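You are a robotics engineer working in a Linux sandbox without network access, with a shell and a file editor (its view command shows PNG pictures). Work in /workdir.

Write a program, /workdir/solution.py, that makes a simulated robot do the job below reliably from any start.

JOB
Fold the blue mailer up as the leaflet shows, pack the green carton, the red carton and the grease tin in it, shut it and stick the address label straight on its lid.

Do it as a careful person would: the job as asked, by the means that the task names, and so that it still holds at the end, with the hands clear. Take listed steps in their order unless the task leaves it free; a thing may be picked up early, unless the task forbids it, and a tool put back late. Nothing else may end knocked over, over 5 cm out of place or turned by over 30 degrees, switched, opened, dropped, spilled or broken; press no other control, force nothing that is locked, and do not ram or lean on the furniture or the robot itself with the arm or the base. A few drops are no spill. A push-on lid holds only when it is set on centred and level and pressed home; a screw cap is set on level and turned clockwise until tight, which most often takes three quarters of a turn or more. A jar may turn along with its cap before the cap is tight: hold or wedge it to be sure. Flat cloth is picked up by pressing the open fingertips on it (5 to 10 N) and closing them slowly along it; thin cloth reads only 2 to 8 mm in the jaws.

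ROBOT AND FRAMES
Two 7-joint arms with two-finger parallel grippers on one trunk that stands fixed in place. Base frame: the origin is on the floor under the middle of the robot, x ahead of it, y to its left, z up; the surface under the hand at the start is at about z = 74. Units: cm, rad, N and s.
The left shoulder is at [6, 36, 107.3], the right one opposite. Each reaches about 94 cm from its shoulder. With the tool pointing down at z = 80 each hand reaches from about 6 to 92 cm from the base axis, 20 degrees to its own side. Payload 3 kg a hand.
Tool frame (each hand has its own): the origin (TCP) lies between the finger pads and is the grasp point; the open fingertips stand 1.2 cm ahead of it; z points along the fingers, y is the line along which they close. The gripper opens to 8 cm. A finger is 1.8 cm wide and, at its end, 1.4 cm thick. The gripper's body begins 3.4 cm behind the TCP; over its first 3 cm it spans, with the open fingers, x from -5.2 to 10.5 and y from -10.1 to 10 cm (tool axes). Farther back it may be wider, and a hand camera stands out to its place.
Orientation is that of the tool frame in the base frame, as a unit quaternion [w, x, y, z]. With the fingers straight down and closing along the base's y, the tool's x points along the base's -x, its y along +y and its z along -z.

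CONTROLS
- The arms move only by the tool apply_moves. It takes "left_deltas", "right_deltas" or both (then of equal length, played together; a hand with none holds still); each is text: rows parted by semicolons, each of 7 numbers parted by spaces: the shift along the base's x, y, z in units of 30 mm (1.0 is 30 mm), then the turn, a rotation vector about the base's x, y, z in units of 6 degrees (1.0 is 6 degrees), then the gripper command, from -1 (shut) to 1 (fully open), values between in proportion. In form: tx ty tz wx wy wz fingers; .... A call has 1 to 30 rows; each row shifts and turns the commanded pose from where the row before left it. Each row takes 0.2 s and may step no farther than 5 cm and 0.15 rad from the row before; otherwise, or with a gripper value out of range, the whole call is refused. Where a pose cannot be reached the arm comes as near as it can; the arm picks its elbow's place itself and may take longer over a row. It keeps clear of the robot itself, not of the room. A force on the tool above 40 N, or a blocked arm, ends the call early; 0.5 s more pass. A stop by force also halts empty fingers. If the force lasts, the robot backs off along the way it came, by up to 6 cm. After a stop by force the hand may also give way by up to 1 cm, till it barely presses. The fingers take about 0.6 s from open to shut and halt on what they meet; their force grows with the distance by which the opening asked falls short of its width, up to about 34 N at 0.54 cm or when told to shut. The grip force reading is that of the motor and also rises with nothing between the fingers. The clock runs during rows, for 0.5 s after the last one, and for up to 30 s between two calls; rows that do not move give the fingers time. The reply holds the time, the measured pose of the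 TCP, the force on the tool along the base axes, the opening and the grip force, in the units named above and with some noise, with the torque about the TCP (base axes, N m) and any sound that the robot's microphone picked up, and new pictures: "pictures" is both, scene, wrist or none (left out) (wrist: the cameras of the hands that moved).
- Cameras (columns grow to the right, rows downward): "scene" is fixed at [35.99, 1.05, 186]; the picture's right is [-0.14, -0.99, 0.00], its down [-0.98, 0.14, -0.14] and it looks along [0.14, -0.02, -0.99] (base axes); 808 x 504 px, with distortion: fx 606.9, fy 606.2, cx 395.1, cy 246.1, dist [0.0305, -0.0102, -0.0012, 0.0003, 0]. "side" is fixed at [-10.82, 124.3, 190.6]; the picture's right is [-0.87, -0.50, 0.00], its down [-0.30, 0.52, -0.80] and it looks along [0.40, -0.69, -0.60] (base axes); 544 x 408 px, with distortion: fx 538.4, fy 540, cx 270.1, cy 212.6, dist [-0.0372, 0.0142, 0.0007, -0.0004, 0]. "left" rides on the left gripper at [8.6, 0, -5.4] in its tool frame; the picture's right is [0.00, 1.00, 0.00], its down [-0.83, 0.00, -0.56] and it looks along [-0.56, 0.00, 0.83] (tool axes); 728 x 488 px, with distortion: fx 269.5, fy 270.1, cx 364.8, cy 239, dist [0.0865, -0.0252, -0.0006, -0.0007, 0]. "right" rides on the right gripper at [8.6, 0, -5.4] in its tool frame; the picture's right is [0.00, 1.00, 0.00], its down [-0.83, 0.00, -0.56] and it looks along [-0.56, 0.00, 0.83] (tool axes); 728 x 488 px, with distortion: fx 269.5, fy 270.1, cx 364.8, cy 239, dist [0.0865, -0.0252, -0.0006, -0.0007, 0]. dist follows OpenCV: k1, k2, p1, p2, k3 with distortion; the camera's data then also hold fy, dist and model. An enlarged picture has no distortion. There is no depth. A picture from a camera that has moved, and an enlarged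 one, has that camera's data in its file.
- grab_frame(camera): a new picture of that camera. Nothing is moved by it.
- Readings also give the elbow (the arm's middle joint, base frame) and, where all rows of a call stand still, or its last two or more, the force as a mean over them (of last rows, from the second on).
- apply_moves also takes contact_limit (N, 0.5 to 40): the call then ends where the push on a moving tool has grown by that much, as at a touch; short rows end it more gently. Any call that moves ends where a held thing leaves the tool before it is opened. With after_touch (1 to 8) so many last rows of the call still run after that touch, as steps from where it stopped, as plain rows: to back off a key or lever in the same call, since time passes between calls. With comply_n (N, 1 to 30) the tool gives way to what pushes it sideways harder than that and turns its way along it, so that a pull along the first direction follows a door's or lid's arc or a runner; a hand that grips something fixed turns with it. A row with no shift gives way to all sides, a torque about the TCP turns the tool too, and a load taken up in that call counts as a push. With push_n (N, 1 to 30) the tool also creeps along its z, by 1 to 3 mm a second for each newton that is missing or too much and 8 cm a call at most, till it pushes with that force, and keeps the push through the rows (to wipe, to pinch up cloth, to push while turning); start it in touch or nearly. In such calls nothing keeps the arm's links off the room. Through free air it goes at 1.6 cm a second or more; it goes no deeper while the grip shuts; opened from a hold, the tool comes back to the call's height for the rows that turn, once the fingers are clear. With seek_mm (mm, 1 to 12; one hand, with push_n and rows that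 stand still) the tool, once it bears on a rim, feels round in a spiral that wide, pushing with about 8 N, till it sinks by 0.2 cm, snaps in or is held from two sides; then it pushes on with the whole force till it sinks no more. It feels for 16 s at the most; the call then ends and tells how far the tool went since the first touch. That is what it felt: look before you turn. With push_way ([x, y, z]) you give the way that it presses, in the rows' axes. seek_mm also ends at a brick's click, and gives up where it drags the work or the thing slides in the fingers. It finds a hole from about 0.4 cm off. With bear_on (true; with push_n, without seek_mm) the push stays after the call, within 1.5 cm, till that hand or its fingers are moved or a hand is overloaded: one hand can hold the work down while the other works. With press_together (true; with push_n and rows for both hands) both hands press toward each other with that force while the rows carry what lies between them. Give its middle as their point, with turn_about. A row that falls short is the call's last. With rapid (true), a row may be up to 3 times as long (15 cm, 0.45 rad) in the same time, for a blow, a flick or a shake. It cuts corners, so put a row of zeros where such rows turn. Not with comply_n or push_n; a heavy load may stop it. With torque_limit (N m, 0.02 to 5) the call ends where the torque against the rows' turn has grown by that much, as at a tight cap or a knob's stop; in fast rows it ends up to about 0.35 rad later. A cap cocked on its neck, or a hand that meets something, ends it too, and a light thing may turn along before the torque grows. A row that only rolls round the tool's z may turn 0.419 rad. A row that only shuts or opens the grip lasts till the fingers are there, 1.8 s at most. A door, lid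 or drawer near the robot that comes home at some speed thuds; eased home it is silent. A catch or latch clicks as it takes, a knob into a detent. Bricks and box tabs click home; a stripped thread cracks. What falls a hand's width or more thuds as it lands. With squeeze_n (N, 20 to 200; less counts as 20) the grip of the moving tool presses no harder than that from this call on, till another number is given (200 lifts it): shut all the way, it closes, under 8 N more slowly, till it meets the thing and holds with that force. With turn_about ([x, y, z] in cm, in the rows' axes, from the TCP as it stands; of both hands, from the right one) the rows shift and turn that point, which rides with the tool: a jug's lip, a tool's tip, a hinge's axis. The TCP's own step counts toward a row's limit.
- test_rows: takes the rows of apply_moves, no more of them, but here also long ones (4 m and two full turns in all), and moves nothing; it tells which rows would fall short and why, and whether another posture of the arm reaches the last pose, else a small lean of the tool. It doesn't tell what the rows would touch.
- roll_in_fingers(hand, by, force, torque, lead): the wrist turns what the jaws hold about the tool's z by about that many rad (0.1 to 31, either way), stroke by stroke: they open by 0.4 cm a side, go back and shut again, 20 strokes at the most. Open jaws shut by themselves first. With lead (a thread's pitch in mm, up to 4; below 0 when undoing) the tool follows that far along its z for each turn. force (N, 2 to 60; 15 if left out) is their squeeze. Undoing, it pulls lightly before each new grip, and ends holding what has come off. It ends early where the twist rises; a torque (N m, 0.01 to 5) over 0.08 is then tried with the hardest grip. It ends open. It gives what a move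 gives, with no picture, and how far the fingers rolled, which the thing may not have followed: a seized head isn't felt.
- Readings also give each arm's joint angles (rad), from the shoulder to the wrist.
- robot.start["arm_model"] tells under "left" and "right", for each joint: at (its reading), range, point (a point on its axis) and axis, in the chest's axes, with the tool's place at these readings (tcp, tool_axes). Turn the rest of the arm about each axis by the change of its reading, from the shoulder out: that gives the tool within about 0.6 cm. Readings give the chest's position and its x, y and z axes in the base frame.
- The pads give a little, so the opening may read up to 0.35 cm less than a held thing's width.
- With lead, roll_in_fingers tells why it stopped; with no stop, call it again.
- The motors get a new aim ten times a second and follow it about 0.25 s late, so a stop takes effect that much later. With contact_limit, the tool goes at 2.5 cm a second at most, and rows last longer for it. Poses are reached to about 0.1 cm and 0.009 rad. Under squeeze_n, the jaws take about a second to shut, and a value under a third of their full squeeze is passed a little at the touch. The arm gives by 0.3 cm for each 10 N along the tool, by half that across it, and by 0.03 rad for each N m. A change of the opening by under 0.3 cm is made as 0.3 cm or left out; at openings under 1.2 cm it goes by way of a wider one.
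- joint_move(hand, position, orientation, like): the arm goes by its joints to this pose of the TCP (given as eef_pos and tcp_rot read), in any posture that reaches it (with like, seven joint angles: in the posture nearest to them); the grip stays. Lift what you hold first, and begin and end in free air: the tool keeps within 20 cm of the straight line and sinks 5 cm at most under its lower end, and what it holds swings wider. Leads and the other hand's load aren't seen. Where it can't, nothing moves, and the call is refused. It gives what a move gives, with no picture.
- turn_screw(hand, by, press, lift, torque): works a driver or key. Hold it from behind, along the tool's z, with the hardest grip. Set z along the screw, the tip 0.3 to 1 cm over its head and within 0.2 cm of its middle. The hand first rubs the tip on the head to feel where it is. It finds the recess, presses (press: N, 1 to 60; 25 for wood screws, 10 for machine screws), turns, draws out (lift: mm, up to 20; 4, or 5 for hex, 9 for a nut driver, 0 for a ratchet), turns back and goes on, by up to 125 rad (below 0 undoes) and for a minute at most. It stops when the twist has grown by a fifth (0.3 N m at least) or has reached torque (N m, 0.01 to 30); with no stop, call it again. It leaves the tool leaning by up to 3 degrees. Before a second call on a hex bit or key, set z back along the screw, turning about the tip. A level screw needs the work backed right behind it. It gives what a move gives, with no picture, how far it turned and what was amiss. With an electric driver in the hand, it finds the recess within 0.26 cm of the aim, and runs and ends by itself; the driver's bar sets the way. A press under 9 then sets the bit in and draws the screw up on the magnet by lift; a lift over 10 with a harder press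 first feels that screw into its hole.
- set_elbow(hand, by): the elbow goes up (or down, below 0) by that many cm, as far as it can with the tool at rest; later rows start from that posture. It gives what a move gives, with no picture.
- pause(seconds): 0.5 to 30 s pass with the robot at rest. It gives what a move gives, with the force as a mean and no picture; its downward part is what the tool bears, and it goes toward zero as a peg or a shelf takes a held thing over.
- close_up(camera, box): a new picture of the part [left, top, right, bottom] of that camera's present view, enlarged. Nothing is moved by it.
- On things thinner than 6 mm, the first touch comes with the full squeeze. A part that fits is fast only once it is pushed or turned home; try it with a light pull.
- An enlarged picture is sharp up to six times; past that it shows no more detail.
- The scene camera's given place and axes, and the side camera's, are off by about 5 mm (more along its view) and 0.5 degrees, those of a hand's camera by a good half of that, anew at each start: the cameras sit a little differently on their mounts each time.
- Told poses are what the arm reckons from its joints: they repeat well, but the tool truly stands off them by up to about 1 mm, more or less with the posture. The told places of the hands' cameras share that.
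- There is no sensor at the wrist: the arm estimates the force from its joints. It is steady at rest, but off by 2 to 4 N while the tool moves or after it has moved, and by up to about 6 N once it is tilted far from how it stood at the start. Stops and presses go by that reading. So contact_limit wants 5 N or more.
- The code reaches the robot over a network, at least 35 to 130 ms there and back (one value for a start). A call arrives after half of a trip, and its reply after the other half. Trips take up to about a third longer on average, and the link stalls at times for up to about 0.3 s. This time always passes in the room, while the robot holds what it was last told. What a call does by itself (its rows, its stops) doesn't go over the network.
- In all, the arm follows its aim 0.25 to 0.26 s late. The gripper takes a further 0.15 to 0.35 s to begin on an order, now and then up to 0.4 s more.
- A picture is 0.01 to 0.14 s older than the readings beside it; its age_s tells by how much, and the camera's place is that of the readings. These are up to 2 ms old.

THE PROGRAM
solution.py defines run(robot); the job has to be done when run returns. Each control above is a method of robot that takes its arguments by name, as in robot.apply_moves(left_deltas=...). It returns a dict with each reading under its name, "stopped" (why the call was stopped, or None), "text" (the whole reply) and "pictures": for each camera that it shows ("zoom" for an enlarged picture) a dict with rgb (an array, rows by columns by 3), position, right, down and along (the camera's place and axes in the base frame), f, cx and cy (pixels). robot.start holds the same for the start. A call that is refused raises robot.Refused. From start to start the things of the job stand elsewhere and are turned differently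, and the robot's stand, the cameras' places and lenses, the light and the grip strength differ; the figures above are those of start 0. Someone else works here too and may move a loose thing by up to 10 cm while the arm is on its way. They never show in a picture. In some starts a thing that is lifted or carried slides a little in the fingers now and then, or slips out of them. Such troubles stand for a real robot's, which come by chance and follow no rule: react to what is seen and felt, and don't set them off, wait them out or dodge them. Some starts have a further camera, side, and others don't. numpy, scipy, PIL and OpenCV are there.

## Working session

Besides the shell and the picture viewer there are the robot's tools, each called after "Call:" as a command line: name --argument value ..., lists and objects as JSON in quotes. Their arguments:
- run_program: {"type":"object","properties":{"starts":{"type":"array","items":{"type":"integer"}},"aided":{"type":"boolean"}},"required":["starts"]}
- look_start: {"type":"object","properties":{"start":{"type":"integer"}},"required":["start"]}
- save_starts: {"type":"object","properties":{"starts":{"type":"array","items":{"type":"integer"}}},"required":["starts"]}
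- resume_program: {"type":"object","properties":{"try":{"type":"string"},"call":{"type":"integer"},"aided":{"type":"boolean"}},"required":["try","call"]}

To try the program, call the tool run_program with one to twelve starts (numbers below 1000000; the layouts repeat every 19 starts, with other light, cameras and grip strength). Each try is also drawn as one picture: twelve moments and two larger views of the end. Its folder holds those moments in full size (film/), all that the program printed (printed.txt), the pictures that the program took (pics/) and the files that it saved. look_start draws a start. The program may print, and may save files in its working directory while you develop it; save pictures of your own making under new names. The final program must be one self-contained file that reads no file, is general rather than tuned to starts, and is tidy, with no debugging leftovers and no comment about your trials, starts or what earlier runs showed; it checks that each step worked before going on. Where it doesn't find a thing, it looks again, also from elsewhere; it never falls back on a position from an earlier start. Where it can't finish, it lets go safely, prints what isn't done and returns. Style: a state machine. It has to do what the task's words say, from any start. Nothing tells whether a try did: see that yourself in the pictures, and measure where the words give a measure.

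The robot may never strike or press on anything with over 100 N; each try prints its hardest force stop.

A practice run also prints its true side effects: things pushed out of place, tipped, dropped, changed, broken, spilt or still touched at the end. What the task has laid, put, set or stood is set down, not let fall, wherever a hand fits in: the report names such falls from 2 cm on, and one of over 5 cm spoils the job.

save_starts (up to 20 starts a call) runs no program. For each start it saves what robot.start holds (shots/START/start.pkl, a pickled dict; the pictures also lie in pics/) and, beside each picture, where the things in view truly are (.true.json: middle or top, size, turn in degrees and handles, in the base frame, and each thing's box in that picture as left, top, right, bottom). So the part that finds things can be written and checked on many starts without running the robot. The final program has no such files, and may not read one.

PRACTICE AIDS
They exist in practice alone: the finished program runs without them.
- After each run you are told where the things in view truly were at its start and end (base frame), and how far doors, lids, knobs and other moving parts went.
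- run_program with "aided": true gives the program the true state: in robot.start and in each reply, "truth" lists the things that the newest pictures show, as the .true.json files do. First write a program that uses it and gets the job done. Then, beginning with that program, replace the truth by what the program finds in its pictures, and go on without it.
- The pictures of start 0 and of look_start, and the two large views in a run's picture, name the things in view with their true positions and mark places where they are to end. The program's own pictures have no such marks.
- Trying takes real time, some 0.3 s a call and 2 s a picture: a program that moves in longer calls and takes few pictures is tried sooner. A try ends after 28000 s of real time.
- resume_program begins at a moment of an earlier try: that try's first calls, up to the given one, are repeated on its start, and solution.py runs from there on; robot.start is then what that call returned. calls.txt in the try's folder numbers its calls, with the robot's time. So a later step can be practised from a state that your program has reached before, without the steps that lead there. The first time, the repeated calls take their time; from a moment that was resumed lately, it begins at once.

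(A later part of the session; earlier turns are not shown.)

```bash
cd /workdir; cat dev/f/60_job.py
```

```text
# ---------------------------------------------------------------- the job

SINK = ((11, 5.5, 15, 6.2), (10.5, 5.4, 15, 5.4), (10.4, 4.5, 12, 5.0), (10.3, 3.8, 6, 4.4),    # u, z, roll, opening
        (10.2, 3.2, 0, 3.8), (10.1, 3.2, 0, 3.0), (10.1, 3.2, 0, 2.2))
SWING = (((7, 118, 4), (12, 118, 9), (18, 118, 15), (26, 118, 23)),      # lid, tuck flap, the hand's tilt
         ((35, 117, 28), (43, 116, 24), (50, 115, 19), (58, 114, 14)),
         ((63, 113, 10), (68, 111, 6), (72, 109, 3)))
SHUT = {'lid': 91.0, 'tuck': 88.5}
LABEL_IN_JAWS = (0.012, 0.3)                    # the least and the most opening

# Where a state that was cut short is taken up again.
RESUME = {'back_wall': 'square_up', 'take_up': 'make_room', 'smooth_label': 'take_label', 'inspect': 'take_label'}
PATIENCE = 15           # how often a state may be entered with no part of the job getting done

# For each of the goods: its place on the floor, how far off its middle and how deep it is gripped.
Slot = namedtuple('Slot', 'u v off_centre depth')
SLOTS = {'green carton': Slot(2.9, 0.65, 0.95, 0.85),
         'red carton': Slot(-2.9, 0.65, 0.95, 0.85),
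         'grease tin': Slot(0.0, -0.3, 0.0, 1.2)}

Stuck = namedtuple('Stuck', 'x y z turn')


def locked(end):
    """The folds of a finished end of the mailer."""
    return {end + ' outer': 89.6, end + ' top': 92.5, end + ' inner': 87.0,
            end + ' front ear': 89.5, end + ' back ear': 89.5, 'front': 89.5, 'back': 89.5}


class Job:
    """The state machine. A state checks whether its step is done, does it if not, and names the next state."""

    def __init__(self, robot):
        self.arms = Arms(robot)
        self.eyes = Eyes(self.arms)
        self.mailer = self.bench = self.good = self.interrupted = None
        self.folds, self.hoped = dict(FLAT), {}
        self.places = {}                # where each of the goods was last seen or laid
        self.side = -1                  # the end whose wall is next
        self.squeezes = 0               # how often that wall has been pressed home
        self.lean = 0.0                 # of the hand that holds one of the goods or the label
        self.visits = Counter()
        self.to_do = ['fold the mailer', *(f'pack the {name}' for name in SLOTS), 'shut the lid', 'stick the label']

    def run(self):
        state = 'survey'
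        while state != 'done' and self.visits[state] < PATIENCE:
            self.visits[state] += 1
            try:
                state = getattr(self, state)()
            except Trouble as trouble:
                print(f'{state}: {trouble}')
                self.visits[state] += 2 * isinstance(trouble, Blocked)
                if state != 'recover':
                    self.interrupted = RESUME.get(state, state)
                state = 'recover'

    # -------- moving and looking

    def go(self, frame, work=None, aid=None, **options):
        paths = {}
        for hand, path in ((frame.work, work), (frame.aid, aid)):
            if path is not None:
                paths[hand] = [frame.place(pose) for pose in ([path] if isinstance(path, Pose) else path)]
        self.arms.move(paths, **options)

    def expect(self, *loose, **hoped):
        """Notes which folds the step may change, and the angles that it works toward."""
        self.hoped = dict(hoped, **{name: self.folds[name] for name in loose})

    def look(self, *free):
        """Measures the mailer's place and the named folds anew, with the hands where they are."""
        self.mailer, self.folds = self.eyes.find_mailer(self.mailer, [self.folds], free, parked=False)

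    def stand_back(self, in_doubt=False):
        """Parks the hands and sees what the step has done."""
        self.arms.park()
        guesses = [dict(self.folds, **self.hoped)] + [self.folds] * in_doubt
        self.mailer, self.folds = self.eyes.find_mailer(self.mailer, guesses, tuple(self.hoped), parked=True)
        self.folds['floor'] *= self.folds['floor'] > 6

    def approach(self, side, work=None, aid=None):
        """Brings the hands to their hovers, makes sure that the mailer is still there, and gives its frame."""
        before = self.mailer
        self.go(before.facing(side), work, aid, **FAST)
        self.look()
        if self.mailer.offset_from(before) > 1.0:
            raise Trouble('the mailer has been moved')
        return self.mailer.facing(side)

    def is_at_mailer(self, point):
        return (np.abs(self.mailer.from_base(point)[:2]) < (9, HALF_DEPTH)).all()

    def room_at(self, point, crowd=()):
        """How far the point keeps from the table's edge, the mailer's middle and the points of the crowd."""
        return min(point[0] - self.bench.edge + 5,
                   *(np.linalg.norm((point - other)[:2]) for other in (self.mailer.origin, *crowd)))

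    def tick_off(self, part):
        if part in self.to_do:
            self.to_do.remove(part)
            self.visits.clear()

    # -------- holding the mailer by its front wall

    def hold_card(self, hand, name='mailer'):
        self.arms.confirm_hold(hand, name, 0.12, 0.8)

    def take_front_wall(self, side, u, lean):
        grip, floor = wall_grip(self.folds['front'], u, lean), self.folds['floor']
        frame = self.approach(side, aid=self.round_the_lid(grip) + [tipped(grip.shifted(0, -1, 9, jaws=4), floor)])
        self.go(frame, aid=[tipped(pose, floor) for pose in (
            grip.shifted(0, -0.4, 3, jaws=4), grip.shifted(0, -0.4, jaws=4, rows=3), grip.using(4), grip.using(0, 5))])
        self.hold_card(frame.aid)
        return frame, grip

    def leave_front_wall(self, frame, grip):
        self.go(frame, aid=grip.using(3.5))
        clear, detour = grip.shifted(*(-3 * grip.R[:, 2]), jaws=3.5, rows=3), self.round_the_lid(grip)
        R = grip.R if detour else tool(180)                     # upright, the wrist keeps farther from the shoulder
        self.go(frame, aid=[clear.shifted(0, -0.5), grip.shifted(-2, -2, 9, jaws=3.5, R=R)] + detour)

    def round_the_lid(self, grip):
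        return [grip.shifted(-10, -5, 15, jaws=4)] if self.folds['back'] > 60 else []

    def anchor(self, side):
        """Takes the front wall of the finished box, coming in front of the wings; also gives the way back."""
        grip = wall_grip(89.5, -5, 0, 4.8)
        way = [grip.shifted(*shift, jaws=3.4) for shift in ((-12, -7, 15), (0, -5, 7), (0, -0.5, 4.4))]
        frame = self.approach(side, aid=way[:2])
        self.go(frame, aid=[way[2], grip.shifted(dv=-0.5, jaws=3.4, rows=4), grip.using(3.4, 2), grip.using(0, 5)])
        self.hold_card(frame.aid)
        return frame, grip, [grip.using(3.4, 4)] + [grip.shifted(*shift, jaws=3.4) for shift in (
            (0, -0.8, 0), (0, -0.8, 4.4), (0, -7, 6), (-12, -7, 15))]

    def carry(self, frame, grip, goal, lift):
        """Takes the mailer by its front wall to the goal, its back edge trailing on the table."""
        self.go(frame, aid=grip.shifted(dz=lift, rows=4))
        self.folds['floor'] = 0.0
        try:
            self.go(goal, aid=grip.shifted(dz=lift), step=2, turn=3.4)
        finally:
            self.mailer = frame_held(self.arms.pose(frame.aid), frame.place(grip), frame)
        if self.arms.touch_down(goal.aid, goal.place(grip)) > 0.15:          # the wall has slid in the jaws
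            loose = goal.take(self.arms.aim[goal.aid]).using(1.6, 4)
            self.go(goal, aid=[loose, grip.using(1.6, 3), grip.using(0, 5)])
            self.hold_card(goal.aid)
        else:
            self.go(goal, aid=grip)

    # -------- states: the front and back walls

    def survey(self):
        self.mailer, self.bench = self.eyes.survey()
        self.places = dict.fromkeys(SLOTS, self.bench.board.frame.to_base(rise(BOARD_TOP + GOOD_HEIGHT)))
        return 'front_wall'

    def near_side(self):
        return 1 if self.mailer.yaw < -90 else -1

    def overhang_lacking(self):
        corner = self.mailer.facing(self.near_side()).to_base((6.5, -HALF_DEPTH - WALL, 0))
        return corner[0] - self.bench.edge + 3.2

    def overhang(self):
        """Pushes the blank by its side flaps till the front wall stands out over the table's edge."""
        need = self.overhang_lacking()
        if need < 0.8:
            return 'front_wall'
        self.expect()
        touches = [tips_at((16.6, 7.95, 0.17), tool(0, -18), 0), tips_at((-16.6, 7.95, 0), tool(180), 0)]
        frame = self.approach(1, *[touch.shifted(dz=10) for touch in touches])
        du, dv = self.bench.push_for(frame, need)
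        self.go(frame, *[ease_down(touch, 0.15) for touch in touches])
        ways = []
        for hand, touch in zip((frame.work, frame.aid), touches):
            level = frame.from_base(self.arms.pose(hand).p)[2] + 0.07
            start = touch.shifted(0, 0, level - touch.p[2], rows=2)
            end = start.shifted(du, dv - 0.7)
            ways.append([start, start.shifted(dv=-0.7), end.using(0, int(need / 0.35) + 3),
                         end.shifted(0, 0.6, 0.3), end.shifted(0, 0.6, 10)])
        self.go(frame, *ways)
        self.mailer = Frame(*frame.to_base((du, dv, 0))[:2], frame.yaw)
        self.stand_back()
        return 'overhang'

    def front_wall(self):
        """One hand pins the floor while the other gets under the front wall and folds it over."""
        if self.folds['front'] > 78:
            return 'square_up'
        if self.folds['front'] < 25 and self.overhang_lacking() >= 0.8:
            return 'overhang'
        self.expect(front=87.0, **{end + ' front ear': -12.0 for end in END.values()})
        hover, down, up = hold_down(-2.5, 1.9, 90, 22)
        fold, back = front_wall_path(self.folds['front'])
        frame = self.approach(self.near_side(), tips_at((6.5, -15.5, 9), tool(-90, 12), 0), hover)
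        self.go(frame, aid=down)
        self.go(frame, fold)
        self.arms.wait(15)
        self.go(frame, back)
        self.go(frame, [tips_at((15, -3.5, 10), tool(-80), 0), tips_at((21, 1, 17), tool(-45), 0)], up)
        self.stand_back()
        return 'front_wall'

    def square_up(self):
        """Sets the blank square, where the back wall can be worked on."""
        if self.folds['back'] > 62 and not self.folds['floor']:
            return 'side_wall'
        goal = self.bench.place_for('back wall', self.near_side())
        if self.mailer.offset_from(goal) < 2.0 + self.folds['floor'] / 10:
            return 'back_wall'
        self.expect('floor', 'back')
        frame, grip = self.take_front_wall(goal.side, -3, 0)
        self.carry(frame, grip, goal, 3.5)
        self.leave_front_wall(goal, grip)
        self.stand_back(in_doubt=True)
        return 'square_up'

    def back_wall(self):
        """Starts the back crease by swinging the floor up, then folds the wall over by the lid."""
        self.expect('lid', floor=0.0, back=78.0)
        frame, grip = self.take_front_wall(1, -6.5, 20)
        if self.folds['back'] < 38:
            self.start_back_crease(frame, grip)
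        back = self.folds['back']
        self.go(frame, aid=floor_raised(grip, [angle for angle in (45, 35, 25, 15, 5) if angle < self.folds['floor']]
                                        + [0]))
        self.folds['floor'] = 0.0
        self.go(frame, [tips_at((9, 26, 24), tool(0, 18), 0), behind_tuck(back - 9, 5, gap=1),
                        behind_tuck(back - 3, 5, 3)])
        self.leave_front_wall(frame, grip)
        hover, down, up = hold_down(-20.5, 0, 180, 10, depth=0.6)
        self.go(frame, aid=hover)
        self.arms.take_posture(frame.aid, frame.place(hover), WRIST_OUT)
        self.go(frame, aid=down)
        self.go(frame, [behind_tuck(angle, np.interp(angle, (42, 90), (5, 3.6)))
                        for angle in (50, 60, 70, 85, 95, 105, 115, 125, 132, 137) if angle > back])
        self.arms.wait(15)
        self.go(frame, [behind_tuck(angle) for angle in (125, 110, 95, 80, 70, 62)]
                + [tips_at((7, 17, 28), tool(0, 18), 0)])
        self.go(frame, tips_at((24, 10, 28), tool(0), 0), up)
        self.stand_back()
        return 'square_up'

    def start_back_crease(self, frame, grip):
        other = frame.facing(-1)
        hover, down, up = hold_down(-7.5, 9.3, 90, 22, 8, jaws=0)
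        self.go(other, aid=hover, **FAST)
        self.go(other, aid=down)
        self.go(frame, aid=floor_raised(grip, [angle for angle in (5, 12, 20, 30, 40, 50, 60, 70, 77, 83)
                                               if angle > self.folds['floor']]))
        self.folds.update(floor=44.0, back=45.0)
        self.arms.wait(10)
        self.go(frame, aid=floor_raised(grip, (72, 60, 50, 44)))
        self.go(other, aid=up + [tips_at((-20, 18, 25), tool(180), 0)])

    # -------- states: the side walls

    def side_wall(self):
        """Folds the ears of one end in, and rolls its side wall over them till the tabs click home."""
        end, first = END[self.side], self.side < 0
        outer, roll_in = self.folds[end + ' outer'], self.folds[end + ' top'] + self.folds[end + ' inner']
        if outer > 76 and (self.arms.clicks >= 2 or self.squeezes >= 3 and roll_in > 150):
            self.folds.update(locked(end))
            self.side, self.squeezes, self.arms.clicks = -self.side, 0, 0
            return 'side_wall' if first else 'centre'
        self.expect('lid', **locked(end))
        goal = self.bench.place_for(end + ' wall', self.side)
        rolled_in = outer >= 76 or outer >= 30 and roll_in >= 80
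        u, lean = (-5.5, 15) if first else (-7.5, 25) if rolled_in else (-5.5, 21)
        frame, grip = self.take_front_wall(self.side, u, lean)
        self.carry(frame, grip, goal, 1.5)
        self.look(*['back'] * first)
        frame = self.mailer.facing(self.side)
        grip = frame.take(goal.place(grip))
        onward = [on_inner_wall(90, angle, 15, 4.7, 7) for angle in (69, 80)] + [astride_side(11.6, 5.6, 15, 7)]
        sink = [astride_side(*leg) for leg in SINK]
        if outer < 30:
            self.fold_ears(frame)
            self.get_under_side(frame, grip)
            self.go(frame, side_rolled(32, 14))
        elif not rolled_in:                                     # it has sprung back half way
            start = on_inner_wall(outer - 25, roll_in, 25, 4.8)
            self.go(frame, [start.shifted(2, 0, 10), start] + side_rolled(outer - 10, roll_in))
        elif first:
            onward = side_embraced(outer)
        else:                                                   # the box would slide away from a lone hand
            self.go(frame, side_embraced(outer) + sink[:4])
            onward, sink = [], sink[4:]
        self.leave_front_wall(frame, grip)
        if first:
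            self.prop_back_wall(frame)
        self.go(frame, onward)
        for pose in sink:                                       # call by call, so that the jaws keep up
            self.go(frame, pose)
        self.lock_side(frame)
        if first:
            self.go(frame, aid=tips_at((-20, 8, 21), tool(180), 0))
< truncated lines 299-439 >
...         R = rot_z(yaw) @ DOWN
            pose = tips_at(top - rise(slot.depth) + R[:, 0] * slot.off_centre, R, 6.2)
            if height is None:
                break
            if height == 6 and np.linalg.norm((pose.shifted(dz=6).p - self.arms.aim['left'].p)) < 0.6:
                return pose
            self.arms.move({'left': [pose.shifted(dz=height)]}, **FAST)
            good = self.eyes.find(GOODS[name], top, ['left']) or height > 6 and good    # glare may hide it from afar
            if not good or good.stands() or self.is_at_mailer(good.top):
                break
            self.places[name] = good.top
        raise Trouble(f'the {name} does not stay in sight and in place')

    def make_room(self):
        """Draws a thing that could not be taken up away from the other goods, by a fingertip on its top."""
        if 'left' in self.arms.held:
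            return 'place'
        name = self.next_good()
        seen = {other: self.eyes.find(GOODS[other], self.places[name]) for other in SLOTS}
        good = seen.pop(name)
        crowd = [other.top for other in seen.values() if other]
        if not good or good.stands() or self.is_at_mailer(good.top) or self.room_at(good.top, crowd) > 10:
            return 'pick'
        way = max((3 * rot_z(angle)[:, 0] for angle in range(0, 360, 20)),
                  key=lambda way: self.room_at(good.top + way, crowd))
        lowest = tips_at((*good.top[:2], self.bench.height_at(good.top) + 0.6), tool(90), 0)
        self.arms.move({'left': [lowest.shifted(dz=14), lowest.shifted(dz=8.5)]}, **FAST)
        if self.arms.touch_down('left', lowest, 0.3, 5) > 0.01:
            self.arms.wipe('left', way, 7)
        self.arms.move({'left': [self.arms.aim['left'].shifted(dz=12)]})
        self.stand_back()
        return 'pick'

    def place(self):
        """Lays the cartons side by side on the floor, and the tin on them."""
        if 'left' not in self.arms.held:
            return 'pick'
        name = self.arms.held['left'].name
        slot = SLOTS[name]
        low = tips_at((-slot.u, slot.v - slot.off_centre, 2.6 + 2.5 * sin(self.lean)), tool(-90, self.lean), 4.3)
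        try:
            frame = self.approach(-1, [low.shifted(22 + slot.u, -7, 7.4), low.shifted(16 + slot.u, -1.5, 7.4),
                                       low.shifted(dz=7.4)])
            self.go(frame, [low.shifted(dz=7.4), low.shifted(dz=4.5)])
        finally:                                                # from here on it is sought under the hand
            self.places[name] = vec(*self.arms.tips('left')[:2], TABLE + 2.2)
        self.arms.touch_down('left', frame.place(low), 0.3, 10)
        self.go(frame, frame.take(self.arms.aim['left']).using(5.6, 4))
        self.go(frame, [low.shifted(dz=4.5, jaws=5.6, rows=4), low.shifted(dz=6.4, jaws=5.6),
                        low.shifted(0, -6, 11, jaws=5.6), low.shifted(20 + slot.u, -9, 14, jaws=5.6)])
        self.stand_back()
        return 'pick'

    # -------- states: the lid

    def wing(self):
        """Folds a wing of the lid so far that it springs back to just inside the side wall."""
        side = next((side for side in (1, -1) if self.folds[END[side] + ' wing'] < 86), None)
        if not side:
            return 'crease_tuck'
        if self.move_box(self.bench.place_for('packing', 1), 6):
            return 'wing'
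        name = END[side] + ' wing'
        self.expect('lid', **{name: 93.0})
        frame, _, leave = self.anchor(side)
        now = self.folds[name] - 8 * (self.folds[name] > 20)
        start, last = on_wing(now, 3, gap=1), on_wing(80)
        self.go(frame, [start.shifted(7, 0, 8, rows=1), start.shifted(4, 0, 2, rows=1), start], step=4)
        self.go(frame, [on_wing(angle) for angle in (0, 10, 20, 30, 45, 60, 75, 90, 105, 120, 140, 150, 160)
                        if angle >= now - 5])
        self.arms.wait(8)
        self.go(frame, [on_wing(135), on_wing(110), last, last.shifted(4, -2, 8, R=tool(-90))])
        self.go(frame, aid=leave)
        self.stand_back()
        return 'wing'

    def crease_tuck(self):
        """Starts the tuck flap's crease in the jaws, so that the flap leans forward."""
        self.expect('lid', 'tuck')
        frame, _, leave = self.anchor(-1)
        now = self.folds['tuck'] * (self.folds['tuck'] > 10)
        self.go(frame, [tips_at((16, 3, 29), tool(-30), 4), tuck_pinch(now, 4, 1, off=5), tuck_pinch(now, 4, 3),
                        tuck_pinch(now, 0, 5)])
        self.hold_card(frame.work, 'tuck flap')
        self.go(frame, [tuck_pinch(angle) for angle in (8, 16, 24, 32, 40, 50) if angle > min(now, 45)])
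        self.expect('lid', tuck=25.0)
        self.arms.wait(3)
        self.go(frame, [tuck_pinch(40), tuck_pinch(28), tuck_pinch(25, 4, 4), tuck_pinch(25, 4, 2, off=4)])
        self.go(frame, aid=leave)
        self.stand_back()
        return 'shut'

    def shut(self):
        """Folds the tuck flap down against the lid and, holding both so, swings the lid shut."""
        lid, tuck = self.folds['lid'], self.folds['tuck']
        if lid > 82:
            self.folds.update(SHUT)
            self.tick_off('shut the lid')
            return 'take_label'
        self.expect(**SHUT)
        astride = lid < 62
        if lid < 18:
            self.fold_tuck()
        elif astride:
            self.take_ridge(lid, tuck)
        else:
            self.approach(-1, on_lid(lid, 6.5).shifted(dz=6))
        for legs in SWING:
            legs = [leg for leg in legs if leg[0] > self.folds['lid'] + 2]
            if legs and astride:
                self.look()
                self.go(self.mailer.facing(-1), [astride_ridge(*leg) for leg in legs])
                self.folds.update(lid=legs[-1][0] - 6.0, tuck=legs[-1][1] + 4.0)
        self.look()
        frame, start = self.mailer.facing(-1), self.folds['lid'] + 7
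        self.go(frame, [on_lid(start, 5.5), on_lid(start + 1, 6.5)])
        self.folds.update(lid=start - 6, tuck=178 - start)
        self.look()
        frame = self.mailer.facing(-1)
        self.go(frame, [on_lid(lid, 6.5) for lid in (80, 85, 91, 97) if lid > start])
        self.arms.wait(12)
        self.go(frame, [on_lid(91, 6.5), on_lid(84, 6.5), on_lid(84, 6.5).shifted(dz=8)])
        self.stand_back()
        return 'shut'

    def fold_tuck(self):
        """One finger bears the tuck flap down while the other backs the upright lid."""
        frame = self.approach(-1, [on_tuck_edge(25, 1, above=9).shifted(du=10), on_tuck_edge(25, 1, above=5)])
        self.go(frame, [on_tuck_edge(25, 2, above=1), on_tuck_edge(25, 3, above=0.2)]
                + [on_tuck_edge(tuck) for tuck in (30, 38, 46, 58, 70)])
        self.folds['tuck'] = 70.0
        self.look('tuck')
        if self.folds['tuck'] < 45:
            raise Trouble('the tuck flap has slipped off the finger')
        self.go(self.mailer.facing(-1), [on_tuck_edge(82)] + [
            astride_ridge(6, tuck, 0, *grip) for tuck, *grip in ((100, 0.8, 0.88), (110, 0.5, 0.96), (118, 0.1, 1))])
        self.folds.update(lid=3.0, tuck=118.0)

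    def take_ridge(self, lid, tuck):
        """Gets astride the tuck crease of a lid that has sprung half open."""
        tilt = 10.0
        first = astride_ridge(lid, tuck, tilt, 0.4, 0.7)
        frame = self.approach(-1, first.shifted(dz=7, jaws=8))
        self.go(frame, [first.shifted(dz=2, jaws=8), first]
                + [astride_ridge(lid + 3, tuck + (116 - tuck) * share, tilt, 0, 0.7 + 0.3 * share)
                   for share in (0.2, 0.4, 0.6, 0.8, 1)])
        self.folds['tuck'] = 116.0

    # -------- states: the label

    def take_label(self):
        """Bends up the end of the label that stands out from its feeder, pinches it and peels the label off."""
        def pinch(v, z, jaws, rows):
            return label_pinch(0, v, z, 58, self.lean, jaws, rows)

        self.expect()
        if self.visits['take_label'] > 1 and self.label_clings():
            return 'stick_label'
        label = self.eyes.seek(LABEL, self.bench.label.top)
        if label and self.is_at_mailer(label.top):
            return 'smooth_label'
        if not label or abs(label.top[2] - TABLE - FEEDER_TOP) > 1:
            raise Trouble('the label is not seen on its feeder')
        # Close to the shoulder the hand has to come in from the side; after a failure it takes the other way.
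        self.lean = 35.0 * ((label.top[0] < 43.5) == self.visits['take_label'] % 2)
        self.go(label_frame(label), tips_at((0, 4, 17), tool(0, -35), 3), **FAST)
        feeder = self.follow_label(label)
        self.go(feeder, [label_pinch(0, 1, 16, 58, self.lean or -35, 3, 1), pinch(-4.6, 11, 4.5, 1)], **FAST)
        self.follow_label(label)
        under = [pinch(-4.8, 8, 5.2, 2), pinch(-4.5, 5.3, 5.2, 2), pinch(-2.55, 5.3, 5.2, 4), pinch(-2.55, 6.5, 5.2, 4)]
        lift = [pinch(-2.55 + 0.4 * t ** 2, 6.5 + 1.6 * t, 5.2 - 3.7 * t, 2) for t in np.arange(1, 7) / 6]
        self.go(feeder, under + lift)
        with suppress(Blocked):                                 # the opening tells whether the pinch has worked
            self.go(feeder, lift[-1].using(0, 5))
        self.arms.confirm_hold('right', 'label', *LABEL_IN_JAWS)
        self.go(feeder, [pinch(-1.4, 11, 0, 6), pinch(2, 16, 0, 8)])
        return 'stick_label'

    def label_clings(self):
        """Shuts the jaws, and so takes hold of the label again if it is glued to a finger."""
        self.arms.move({'right': [self.arms.aim['right'].using(0, 8)]})
        with suppress(Trouble):
            self.arms.confirm_hold('right', 'label', *LABEL_IN_JAWS)
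        return 'right' in self.arms.held

    def follow_label(self, before):
        """The label's frame, if it is still where it was."""
        label = self.eyes.find(LABEL, before.top, ['right'])
        if not label or label_frame(label).offset_from(label_frame(before), 4) > 1.2:
            raise Trouble('the label is not where it was')
        return label_frame(label)

    def stick_label(self):
        """Lays the label's free end on the lid, pins it there and lets go of the other end."""
        if 'right' not in self.arms.held:
            return 'take_label'
        held, pitch = Pinched(self.lean, 0.0, 0.0, 5.0), 35 + 0.43 * self.lean
        shown = label_pinch(LABEL_U, -4, 13.5, pitch, held.lean, 0)
        pin = tips_at((LABEL_U, 3, RIM), tool(105, 25 + 0.29 * held.lean), 2.4, corner=(0.85, 0, TIP))
        frame = self.approach(1, [label_pinch(LABEL_U, -4, 18, 58, held.lean, 0, 1), shown])
        self.go(frame, aid=tips_at((-12, 8, 22), tool(135), 2.4))
        held = self.watch_label(frame, held)
        lay, leave = label_laid(held, pitch)
        self.go(frame, aid=pin.shifted(0, 2, 3))
        frame = self.approach(1, lay[0].shifted(dz=1.3))
        self.go(frame, lay[:2])
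        del self.arms.held['right']                             # from here on the glue holds it
        self.go(frame, lay[2:])
        self.go(frame, aid=[pin.shifted(dz=1, rows=3), pin.shifted(dz=0.2, rows=3), pin.shifted(dz=-0.35, rows=6)])
        self.go(frame, leave)
        self.go(frame, [leave[-1].shifted(0, -3, 5), tips_at((16, -6, 22), tool(0), 1.5)],
                [pin.shifted(dz=1, rows=3), pin.shifted(dz=7)])
        self.stand_back()
        return 'smooth_label'

    def watch_label(self, frame, planned):
        """How the label lies in the right hand, seen from the left one; as it was pinched if it cannot be made out."""
        for v, z, lean in ((5, 14, 27), (6, 16, 20)):
            self.go(frame, aid=tips_at((LABEL_U, v, z), tool(105, lean), 2.4))
            held = self.eyes.find_held_label('right', 'left', planned)
            if held:
                return held
        return planned

    def smooth_label(self):
        """Dabs the label down along its length, and presses the lid home beside it."""
        label = self.label_on_lid()
        dabs = [tips_at((-label.x, label.y + v, RIM), tool(-90), 2.2) for v in (3, 0, -3)]
        frame = self.approach(-1, dabs[0].shifted(dz=7))
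        self.go(frame, [dab.shifted(dz=dz, rows=rows) for dab in dabs
                        for dz, rows in ((2, 2), (0.35, 3), (-0.25, 4), (0.35, 3), (2, 2))])
        touch = tips_at((-label.x, -4.1, RIM), tool(-90), 8)
        frame = self.approach(-1, touch.shifted(dz=9))
        self.go(frame, [touch.shifted(dz=4), touch.shifted(dz=0.4, rows=6), touch.shifted(dz=-1.0, rows=5)])
        self.arms.wait(5)
        self.go(frame, [touch.shifted(dz=0.4, rows=4), touch.shifted(dz=9)])
        self.stand_back()
        return 'inspect'

    def label_on_lid(self):
        """The label's place, turn and height in the mailer's frame."""
        label = self.eyes.seek(LABEL, self.mailer.to_base((LABEL_U, 0, RIM)))
        if not label or not self.is_at_mailer(label.top):
            raise Trouble('the label is not seen on the lid')
        return Stuck(*self.mailer.from_base(label.top), wrap(label.yaw - self.mailer.yaw, -90, 180))

    def inspect(self):
        label = self.label_on_lid()
        if label.z > RIM + 0.35:                                # the lid or the label still stands up
            return 'smooth_label'
        if abs(label.turn) < 6 and abs(label.x) < 5.8 and abs(label.y) < 1.6:
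            self.tick_off('stick the label')
        return 'done'

    # -------- states: when something goes wrong

    def recover(self):
        """Takes the hands away, sees how things stand, and goes back to the step."""
        self.withdraw(keep=(*SLOTS, 'label'))
        if self.mailer:
            self.stand_back(in_doubt=True)
        return self.interrupted

    def withdraw(self, keep=()):
        """Sets down and lets go of all but the things to keep, and backs the hands out to their parks."""
        arms = self.arms
        arms.settle(HANDS)
        for hand, hold in list(arms.held.items()):
            if hold.name not in (*keep, 'tuck flap'):
                with suppress(Trouble):
                    depth = arms.tips(hand)[2] - TABLE - 0.5
                    arms.touch_down(hand, arms.aim[hand].shifted(dz=-depth), max(depth / 30, 0.2))
        ways = {}
        for hand in HANDS:
            here = arms.aim[hand]
            if hand not in arms.held or arms.held[hand].name not in keep:
                here = here.using(min(arms.opening(hand) + 2, 8), 4)
            if self.mailer and arms.tips(hand)[2] < TABLE + 30:
                ways[hand] = way_out(here, self.mailer.facing(1 if hand == 'right' else -1))
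        for leg in range(3):
            try:
                arms.move({hand: [way[leg]] for hand, way in ways.items()}, step=2)
            except Trouble:
                arms.settle(HANDS)
        arms.park()
        arms.settle(HANDS)


def run(robot):
    job = Job(robot)
    try:
        job.run()
    finally:
        if job.to_do:
            with suppress(Trouble):
                job.withdraw()
            print('Not done:', ', '.join(job.to_do))
```

```bash
cd /workdir; cat dev/f/30_sight.py dev/f/34_eyes.py
```

```text
# ---------------------------------------------------------------- pictures

CELL = 0.25         # of the plans in which small things are sought


def ramp(values, low, high):
    return np.clip((values - low) / (high - low), 0, 1)


def unveiled(tint, light):
    """A tint as it would be without the glare that lightens and pales it."""
    return tint * (1 + 2.2 * np.maximum(light + 0.1, 0))


# For each colour: how much a pixel has of it (1 surely, 0 surely not, between for greys), told from
# its blue tint, its green tint and its lightness; and the channel mix that drops across its edges.
Colour = namedtuple('Colour', 'share mix')
BLUE = Colour(lambda blue, green, light: ramp(blue - 2 * np.maximum(green - 0.2, 0), -0.4, 0.7), (-1, 0, 1))
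GREEN = Colour(lambda blue, green, light: ramp(unveiled(green, light), 0.05, 0.3)
               * ramp(blue - 1.2 * green, 0.6, 0.3), (-1, 1, 0))
RED = Colour(lambda blue, green, light: ramp(unveiled(-green, light), 0.08, 0.3), (1, -1, 0))
WHITE = Colour(lambda blue, green, light: ramp(light, -0.5, 0.1) * ramp(np.abs(blue), 0.4, 0.2), (0, 0, 1))
GREY = Colour(lambda blue, green, light: ramp(light, -1.0, -0.5) * ramp(np.abs(blue), 0.35, 0.2)
              * ramp(np.abs(green), 0.15, 0.08), (0, 0, 1))
WOOD = Colour(lambda blue, green, light: ramp(-blue, 0.15, 0.3) * ramp(np.abs(green), 0.25, 0.15), (1, 0, -1))


class Camera:
    """What is learnt about a camera: its colour cast, and its mount's error (a shift and a turn in its axes)."""

    def __init__(self):
        self.cast, self.mount = 0.0, np.zeros(6)

    def balance(self, views):
        """Sets the cast so that the table's wood gets its usual tint."""
        blue = np.concatenate([view.raw_tints[0][::4, ::4].ravel() for view in views])
        self.cast = float(np.median(blue[(blue > -0.9) & (blue < -0.2)])) + 0.45


class View:
    """A picture with its camera."""

    def __init__(self, picture, camera):
        self.camera, self.rgb = camera, picture['rgb'].astype(np.float32)
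        self.told_position = vec(*picture['position'])
        self.told_axes = np.array([picture['right'], picture['down'], picture['along']], float)
        self.focal = vec(picture['f'], picture.get('fy', picture['f']))
        self.centre = vec(picture['cx'], picture['cy'])
        self.dist = vec(*picture['dist']) if picture.get('dist') is not None else np.zeros(5)
        self.size = vec(*self.rgb.shape[1::-1])
        self.shares = {}

    @property
    def position(self):
        return self.told_position + self.camera.mount[:3] @ self.told_axes

    def project(self, points):
        """Pixels of points in the base frame; far outside the picture for those behind the camera."""
        seen = (np.asarray(points, float) - self.position) @ (rot(self.camera.mount[3:]) @ self.told_axes).T
        flat = seen[..., :2] / np.maximum(seen[..., 2:], 1e-3)
        x, y = flat[..., 0], flat[..., 1]
        k1, k2, p1, p2, k3 = self.dist
        r2 = x * x + y * y
        gain = 1 + r2 * (k1 + r2 * (k2 + r2 * k3))
        bent = np.stack([x * gain + 2 * p1 * x * y + p2 * (r2 + 2 * x * x),
                         y * gain + p1 * (r2 + 2 * y * y) + 2 * p2 * x * y], -1)
        return np.where(r2[..., None] < 2.9, self.centre + self.focal * bent, -1e4)

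    def cell_at(self, points):
        """The size of a pixel there."""
        return np.linalg.norm(points - self.position, axis=-1) / self.focal[0]

    def shows(self, pixels, margin=0):
        return ((pixels >= margin) & (pixels <= self.size - 1 - margin)).all(-1)

    @cached_property
    def raw_tints(self):
        red, green, blue = cv2.split(np.log(cv2.GaussianBlur(self.rgb, (0, 0), 0.6) + 8))
        return blue - red, green - (red + blue) / 2, green - np.percentile(green[::8, ::8], 60)

    @property
    def tints(self):
        blue, green, light = self.raw_tints
        return blue - self.camera.cast, green, light

    def share(self, colour):
        if colour not in self.shares:
            self.shares[colour] = colour.share(*self.tints).astype(np.float32)
        return self.shares[colour]

    def plan(self, colour, points):
        """The colour's share at a grid of points; NaN where they are out of the picture."""
        pixels = self.project(points)
        return np.where(self.shows(pixels), sample(self.share(colour), pixels), np.nan)


def sample(image, pixels):
    return cv2.remap(image, pixels.astype(np.float32), None, cv2.INTER_LINEAR, borderMode=cv2.BORDER_REPLICATE)


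def grid(x0, x1, y0, y1, z, cell):
    """Points on a level plane: x grows along the rows, y down the columns."""
    x, y = np.meshgrid(np.arange(x0, x1, cell), np.arange(y0, y1, cell))
    return np.stack([x, y, np.full_like(x, z)], -1)


def around(point, radius, cell=CELL):
    x, y, z = point
    return grid(x - radius, x + radius, y - radius, y + radius, z, cell)


def cast(points, eye, z):
    """The x and y at which points fall on a level plane when seen from the eye."""
    return eye[:2] + (points - eye)[:, :2] * (z - eye[2]) / (points - eye)[:, 2:]


# ---------------------------------------------------------------- fitting shapes to pictures

def unit(vectors):
    return vectors / np.linalg.norm(vectors, axis=-1, keepdims=True)


class Shape:
    """The flat convex plates of a thing that have one colour, with samples along their edges.

    A placing of it is each plate's turn and shift into the base frame. Plates of no thickness
    show their upper face only. creases gives a plate's parent and a point and a way of their hinge.
    """

    def __init__(self, colour, outlines, thickness=0.0, creases=(), spacing=0.5):
        self.colour, self.thickness = colour, thickness
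        self.borders = np.tile(vec(0, 0, -1), (len(outlines), max(map(len, outlines)), 1))
        rows = []
        for index, outline in enumerate(outlines):
            if cv2.contourArea(np.float32(outline), True) < 0:
                outline = outline[::-1]
            for edge, (start, end) in enumerate(zip(outline, np.roll(outline, -1, 0))):
                way, count = unit(end - start), max(int(np.linalg.norm(end - start) / spacing), 1)
                self.borders[index, edge] = way[1], -way[0], way[0] * start[1] - way[1] * start[0]
                rows += [(*(start + (end - start) * (i + 0.5) / count), *way, index, index, 0) for i in range(count)]
        rows = np.array(rows)
        self.rim = [rows[rows[:, 4] == index, :2] for index in range(len(outlines))]
        if creases:                                             # on a blank, edges between plates are not cut
            beyond = rows[:, :2] + 0.1 * rows[:, [3, 2]] * (1, -1)
            rows = rows[~self.within(beyond[None]).any(0)]
        hinges = [(*(point + along * way), *way, index, parent, side)
                  for index, parent, point, way, half in creases
                  for along in np.arange(0.3 - half, half, spacing) for side in (1, -1)]
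        rows = np.vstack([rows] + hinges)
        self.points = np.c_[rows[:, :2], np.full(len(rows), thickness / 2)]
        self.ways = np.c_[rows[:, 2:4], np.zeros(len(rows))]
        self.plate, self.parent, self.side = rows[:, 4:].astype(int).T

    def within(self, spots):
        return (spots @ self.borders[..., :2].transpose(0, 2, 1) + self.borders[:, None, :, 2] <= 0).all(-1)

    def first_hit(self, placing, eye, points):
        """The plate that the ray to each point meets first, or -1."""
        R, t = placing
        start = (eye - t)[:, None] @ R - rise(self.thickness / 2)
        ways = (points - eye) @ R
        share = -start[..., 2] / (ways[..., 2] + 1e-9)
        hit = self.within(start[..., :2] + share[..., None] * ways[..., :2]) & (share > 0)
        if not self.thickness:
            hit &= start[..., 2] > 0
        return np.where(hit.any(0), np.where(hit, share, np.inf).argmin(0), -1)

    def edges(self, placing, view):
        """The samples at which the colour must end in this view: plate, place on it, pixel, way out, cm a pixel."""
        R, t = (part[self.plate] for part in placing)
        middle, way = np.einsum('nij,nj->ni', R, self.points) + t, np.einsum('nij,nj->ni', R, self.ways)
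        toward, cell, cut = unit(view.position - middle), view.cell_at(middle), self.side == 0
        face = np.sign((toward * R[..., 2]).sum(1))
        out = unit(np.cross(way, toward)) * np.where(cut, face, self.side)[:, None]
        points = middle + self.thickness * np.where(cut[:, None], R[..., 2] * face[:, None] / 2, 0.6 * out)
        margin = (self.thickness * np.where(cut, 0.5, 0.9) + 2 * cell)[:, None]
        outer, inner, shallow, deep = (self.first_hit(placing, view.position, points + shift * out) for shift in (
            margin, -margin, -0.9 * self.thickness, -margin - 3 * cell[:, None]))
        in_sight = ((inner == self.plate) | (inner == self.parent)) & (cut | ((shallow == inner) & (deep == inner)))
        bare_core = cut & (self.thickness * (np.cross(way, R[..., 2]) * toward).sum(1) > 1.2 * cell)
        pixels = view.project(points)
        used = in_sight & ((outer < 0) | bare_core) & view.shows(pixels, 4)
        along = unit(view.project(points[used] + 0.05 * way[used]) - pixels[used] + 1e-9)
        normals = along[:, ::-1] * (1, -1)
        step = ((view.project(points[used] + 0.05 * out[used]) - pixels[used]) * normals).sum(1)
        return (self.plate[used], np.einsum('nji,nj->ni', R[used], (points - t)[used]), pixels[used],
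                normals * np.sign(step)[:, None], 0.05 / np.maximum(np.abs(step), 1e-3))

    def outlines(self, placing, eye):
        """The rims, in the base frame, of the plates that can be seen from there."""
        return [np.c_[rim, np.full(len(rim), self.thickness / 2)] @ R.T + t
                for rim, R, t in zip(self.rim, *placing) if self.thickness or (eye - t) @ R[:, 2] > 0]


def find_edges(view, colour, pixels, normals, reach):
    """Along each normal, within reach pixels: how far off the colour ends, and how clearly (0 to 1)."""
    step = np.maximum(reach / 16, 1)
    offsets = np.arange(-19, 20) * step[:, None]
    lines = pixels[:, None] + offsets[..., None] * normals[:, None]
    aside = (normals[:, ::-1] * (1, -1))[:, None]
    share, level = (sum(sample(image, lines + shift * aside) for shift in (-2, -1, 0, 1, 2)) / 5
                    for image in (view.share(colour), view.rgb ** 2))
    inside, outside = (share[:, 1:-5] + share[:, 2:-4]) / 2, (share[:, 4:-2] + share[:, 5:-1]) / 2
    distance = np.abs(offsets[:, 3:-3]) / reach[:, None]
    drop = (inside - outside) * (inside > 0.7) * (distance <= 1) * view.shows(lines[:, 3:-3], 2)
    rows, best = np.arange(len(pixels)), (drop * (1 - 0.5 * distance)).argmax(1)
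    near = best[:, None] + np.arange(1, 5)
    fall = np.maximum(-np.diff(level @ colour.mix, axis=1)[rows[:, None], near], 0) ** 2 + 1e-6
    return ((fall * (near - 18.5)).sum(1) / fall.sum(1)) * step, ramp(drop[rows, best], 0.2, 0.7)


class Fit(namedtuple('Fit', 'x found sought clearest')):
    """The fitted values; how many edge samples were found of those sought, and how many in the best view."""

    def merit(self):
        return self.found - 0.25 * self.sought


def fit(shape, place, x, spread, views, reaches):
    """Adjusts the values x, which place turns into a placing, till the shape's edges lie on those in the views."""
    x = prior = vec(*x)
    spread = vec(*spread)
    for reach in reaches:
        placing = place(x)
        seen = [(view, *shape.edges(placing, view)) for view in views]
        seen = [part for part in seen if len(part[1])]
        if not seen:
            return Fit(x, 0, 0, 0)

        def across(values):
            R, t = place(values)
            return np.concatenate([
                (view.project(np.einsum('nij,nj->ni', R[plate], points) + t[plate]) * normals).sum(1)
                for view, plate, points, _, normals, _ in seen])

        gaps, clear = np.hstack([find_edges(view, shape.colour, pixels, normals, np.maximum(reach / cell, 3))
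                                 for view, _, _, pixels, normals, cell in seen])
        cell = np.concatenate([part[5] for part in seen])
        noise = np.hypot(0.4, 0.1 / cell)
        slopes = (np.stack([across(x + 0.01 * step) for step in np.eye(len(x))], 1) - across(x)[:, None]) / 0.01
        change = np.zeros(len(x))
        for scale in (1, 0.6, 0.4, 0.3, 0.3):
            miss = (gaps - slopes @ change) / np.maximum(scale * reach / cell, 1.3 * noise)
            weights = clear / (1 + miss ** 2) ** 2 / (8 * noise ** 2)
            change = np.linalg.solve(slopes.T * weights @ slopes + np.diag(spread ** -2),
                                     slopes.T * weights @ gaps + (prior - x) / spread ** 2)
        x = x + change
    place(x)
    found = (clear > 0.2) & (np.abs(gaps - slopes @ change) < 1.5 * noise)
    by_view = np.split(found, np.cumsum([len(part[1]) for part in seen]))
    return Fit(x, found.sum(), len(found), max(map(np.sum, by_view)))


def silhouette(rims, shape):
    """A mask of the outlines, which are given in pixels."""
    mask = np.zeros(shape, np.uint8)
    for rim in rims:
        cv2.fillPoly(mask, [np.round(rim * 16).astype(np.int32)], 1, shift=4)
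    return mask


def search(evidence, points, outlines_at, yaws, ring):
    """The x, y and yaw at which outlines best enclose the evidence at a grid of points, and how well (1 at best)."""
    cell, best = points[0, 1, 0] - points[0, 0, 0], (-np.inf,)
    for yaw in yaws:
        rims = outlines_at(yaw)
        half = int((np.abs(np.vstack(rims)).max() + ring) / cell) + 2
        inside = silhouette([rim / cell + half for rim in rims], (2 * half + 1,) * 2)
        border = cv2.dilate(inside, np.ones((2 * int(ring / cell) + 1,) * 2, np.uint8)) - inside
        scores = cv2.filter2D(np.float32(evidence), -1, inside / inside.sum() - 1.5 * border / border.sum(),
                              borderType=cv2.BORDER_REPLICATE)
        best = max(best, (scores.max(), *points.reshape(-1, 3)[scores.argmax(), :2], yaw))
    return best[1:], best[0]


def cover(shape, placing, views, least=0.6):
    """How much more than that least share of its colour the shape's silhouette covers, in about square cm."""
    total = 0.0
    for view in views:
        rims = [view.project(rim) for rim in shape.outlines(placing, view.position)]
        share = view.share(shape.colour)
        mask = silhouette([rim for rim in rims if rim.min() > -4e3], share.shape)
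        total += (cv2.mean(share, mask)[0] - least) * cv2.countNonZero(mask) * view.cell_at(placing[1][0]) ** 2
    return total


# ---------------------------------------------------------------- finding the things

FLAT = dict.fromkeys(PANELS, 0.0)
OVERHEAD = rise(1e4)
TABLE_GRID = grid(10, 106, -62, 66, TABLE, 0.5)
MOUNT_SPREAD = (0.5, 0.5, 0.8, 0.5, 0.5, 0.5) + (0.25, 0.25, 0.4, 0.3, 0.3, 0.3) * 2
LOOKOUT = {'left': [Pose(vec(66, 20, 102), tool(0), None)], 'right': [Pose(vec(66, -20, 102), tool(0), None)]}
LABEL_OUT = 3.6                                 # from the TCP to the middle of a label that is held as planned
SPRUNG_TOGETHER = {'floor': 'back', 'left top': 'left inner', 'right top': 'right inner'}

Pinched = namedtuple('Pinched', 'lean aside out droop')     # a held label: its turn, its middle's offset, its bend


def merged(views, colour, points):
    """The most of the colour that any of the views has at each point."""
    return np.nan_to_num(np.fmax.reduce([view.plan(colour, points) for view in views]))


def shadow(frame, folds, eye):
    """The mailer's outlines as they fall on the table when seen from the eye."""
    return [cast(rim, eye, TABLE) for rim in MAILER.outlines(mailer_placing(frame, folds), eye)]


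def search_mailer(evidence, points, near, folds, eye):
    def outlines_at(yaw):
        return [rim - (near.x, near.y) for rim in shadow(Frame(near.x, near.y, yaw), folds, eye)]

    return Frame(*search(evidence, points, outlines_at, near.yaw + np.arange(-48, 49, 4), 1.5)[0])


class Sighting(namedtuple('Sighting', 'frame folds fit')):
    def share(self):
        return self.fit.found / max(self.fit.sought, 100)


def fit_mailer(views, frame, folds, free):
    def read(x):
        return Frame(*x[:3]), dict(zip(PANELS, x[3:]))

    spread = [1, 1, 3] + [12 if name in free else 0.01 if name == 'floor' else 2 for name in PANELS]
    result = fit(MAILER, lambda x: mailer_placing(*read(x)), [frame.x, frame.y, frame.yaw, *map(folds.get, PANELS)],
                 spread, views, (1.2, 0.7, 0.4, 0.25, 0.2))
    frame, fitted = read(result.x)
    return Sighting(frame, dict(folds, **{name: fitted[name] for name in free}), result)


def scan_folds(views, frame, folds, free):
    """Tries each free fold through its range, for the angles at which the mailer best covers the blue."""
    for name in free:
        names = name, SPRUNG_TOGETHER.get(name, name)
        trials = [folds] + [dict(folds, **dict.fromkeys(names, angle)) for angle in np.arange(0.0, 101, 10)]
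        folds = max(trials, key=lambda trial: cover(MAILER, mailer_placing(frame, trial), views))
    return folds


def best_of(sightings):
    """The first of them, unless another fits clearly better."""
    return max(sightings, key=lambda sighting: sighting.fit.merit() + 4 * (sighting is sightings[0]))


def sight_mailer(views, frame, guesses, free):
    return best_of([follow_guess(views, frame, folds, free) for folds in guesses])


def follow_guess(views, frame, folds, free):
    """Starts from a guess at the folds, and tries other places and folds while these fit better."""
    best = fit_mailer(views, frame, folds, free)
    points = around(frame.origin, 48, 0.5)
    evidence = np.nan_to_num(views[0].plan(BLUE, points), nan=0.4)
    for _ in range(4):
        place = search_mailer(evidence, points, best.frame, folds, views[0].position)
        starts = [(place, folds)] * bool(place.offset_from(best.frame) > 1.2)
        scanned = scan_folds(views, best.frame, best.folds, free)
        if best.frame.offset_from(frame) > 1 or any(abs(scanned[name] - best.folds[name]) > 8 for name in free):
            starts.append((best.frame, scanned))
        before, best = best, best_of([best] + [fit_mailer(views, *start, free) for start in starts])
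        if best is before:
            break
    return best


def table_edge(views):
    """The x at which the wood begins."""
    points = grid(12, 56, -36, 36, TABLE, 0.2)
    wood = np.array([view.plan(WOOD, points) for view in views])
    steps = np.nansum(wood[..., 4:] - wood[..., :-4], axis=(0, 1))
    return points[0, 2 + steps.argmax(), 0]


def rear_and_board(views, mailer, edge):
    """The x of the leaflet's foot and the order board's frame, from where no view has bare wood."""
    x, y = TABLE_GRID[..., 0], TABLE_GRID[..., 1]
    blank = silhouette([(rim - TABLE_GRID[0, 0, :2]) / 0.5 for rim in shadow(mailer, FLAT, OVERHEAD)], x.shape)
    taken = np.uint8((merged(views, WOOD, TABLE_GRID) < 0.5) & (blank == 0) & (x > edge))
    taken = cv2.morphologyEx(taken, cv2.MORPH_OPEN, np.ones((5, 5), np.uint8))
    rear = x[(taken > 0) & (x > edge + 35) & (y > -15) & (y < 18)].min(initial=x.max())
    board, score = search(taken * (x < rear), TABLE_GRID, lambda yaw: [turned(BOARD, yaw)], range(0, 180, 4), 1.5)
    if score < 0.4:
        raise Trouble('the order board is not seen')
    return rear, Frame(*board)


class Eyes:
    """Takes the pictures and finds the things in them."""

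    def __init__(self, arms):
        self.arms = arms
        self.cameras = {name: Camera() for name in ('scene',) + HANDS}
        self.overhead = self.table = None

    def view(self, name):
        return View(self.arms.call('grab_frame', camera=name)['pictures'][name], self.cameras[name])

    def close_view(self, point, radius):
        """An enlarged picture from the scene camera round that point."""
        half = vec(1.3, 1) * self.overhead.focal[0] * radius / np.linalg.norm(point - self.overhead.position)
        middle = np.clip(self.overhead.project(point), half, self.overhead.size - half)
        box = np.clip([*(middle - half), *(middle + half)], 0, np.tile(self.overhead.size, 2)).astype(int)
        reply = self.arms.call('close_up', camera='scene', box=box.tolist())
        return View(reply['pictures']['zoom'], self.cameras['scene'])

    def views_of(self, point, radius, hands=HANDS):
        return [self.close_view(point, radius)] + [self.view(hand) for hand in hands]

    def tour(self):
        """Whole pictures from all cameras with the hands parked, and from the hands at their lookouts."""
        self.arms.park()
        views = [self.view(name) for name in self.cameras]
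        self.arms.move(LOOKOUT, **FAST)
        views += [self.view(hand) for hand in HANDS]
        self.arms.park()
        return views

    def survey(self):
        """Finds the flat blank and the bench; the blank also shows how the cameras sit on their mounts."""
        def place(x):
            for camera, mount in zip(self.cameras.values(), x[3:].reshape(-1, 6)):
                camera.mount = mount
            return mailer_placing(Frame(*x[:3]), FLAT)

        views = self.tour()
        self.overhead = views[0]
        for camera in self.cameras.values():
            camera.balance([view for view in views if view.camera is camera])
        rough = search_mailer(merged(views, BLUE, TABLE_GRID), TABLE_GRID, Frame(50, 0, -90), FLAT, OVERHEAD)
        result = fit(MAILER, place, [rough.x, rough.y, rough.yaw] + [0] * len(MOUNT_SPREAD), (5, 5, 10) + MOUNT_SPREAD,
                     views + [self.close_view(rough.to_base((0, 8, 0)), 27)], (2.5, 1.8, 1, 0.5, 0.3, 0.2, 0.2))
        if result.found < max(0.7 * result.sought, 500):
            raise Trouble('the flat mailer is not seen clearly')
        mailer, edge = Frame(*result.x[:3]), table_edge(views[1:])
        rear, board = rear_and_board(views, mailer, edge)
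        self.table = grid(edge - 4, rear, -62, 66, 0, CELL)
        label = LABEL.find(views, self.table + rise(TABLE + FEEDER_TOP))
        if not label:
            raise Trouble('the address label is not seen')
        return mailer, Bench(edge, rear, board, label)

    def find_mailer(self, frame, guesses, free, parked):
        """Its frame and its folds, of which only the free ones are taken from the pictures."""
        flat = min(guesses[-1]['left outer'], guesses[-1]['right outer']) < 45
        middle = frame.to_base((0, 6 if guesses[-1]['back'] < 45 else 2, 5))
        best = sight_mailer(self.views_of(middle, 27 if flat else 18), frame, guesses, free)
        if parked and best.share() < 0.6:
            best = sight_mailer(self.tour(), best.frame, guesses, free)
        if best.share() < (0.5 if parked else 0.3):
            raise Trouble('the mailer is not seen clearly')
        return best.frame, best.folds

    def find(self, shape, near, hands=HANDS):
        """The thing, if it is seen close to that point."""
        return shape.find(self.views_of(near, 14, hands), around(near, 16))

    def find_from_above(self, shape, near):
        """Looks down on that point from three sides in turn, since glare or an arm may hide the thing from one."""
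        hand, outward = ('left', 90) if near[1] > -12 else ('right', -90)
        for azimuth in (0, outward, 180):
            x, y, _ = near + 4 * rot_z(azimuth)[:, 0]
            with suppress(OutOfReach):
                self.arms.move({hand: [Pose(vec(np.clip(x, 50, 66), y, 103), tool(azimuth), None)]}, **FAST)
            thing = self.find(shape, near, [hand])
            if thing:
                break
        self.arms.park()
        return thing

    def seek(self, shape, near):
        """Looks for the thing close to that point from the parks, then from above, then over the whole table."""
        return (self.find(shape, near) or self.find_from_above(shape, near)
                or shape.find(self.tour(), self.table + rise(near[2])))

    def find_held_label(self, hand, watcher, planned):
        """How the label lies in that hand, if the other one sees enough of it past its own fingers."""
        def place(x):
            lean, aside, out, droop, sag = x
            R = pose.R @ rot_y(lean)
            return (R @ rot_x(90 - droop))[None], (pose.p + R @ (aside, sag, LABEL_OUT + out))[None]

        pose, views = self.arms.pose(hand), [self.view(watcher)]
        best = max((fit(LABEL, place, (planned.lean + turn, 0, out, planned.droop, 0.3), (12, 1, 1, 4, 0.15), views,
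                        (1.2, 0.7, 0.4, 0.25, 0.15)) for out in (0, 1.2) for turn in range(-36, 37, 12)), key=Fit.merit)
        return Pinched(*best.x[:4]) if best.found > 0.35 * len(LABEL.rim[0]) else None
```

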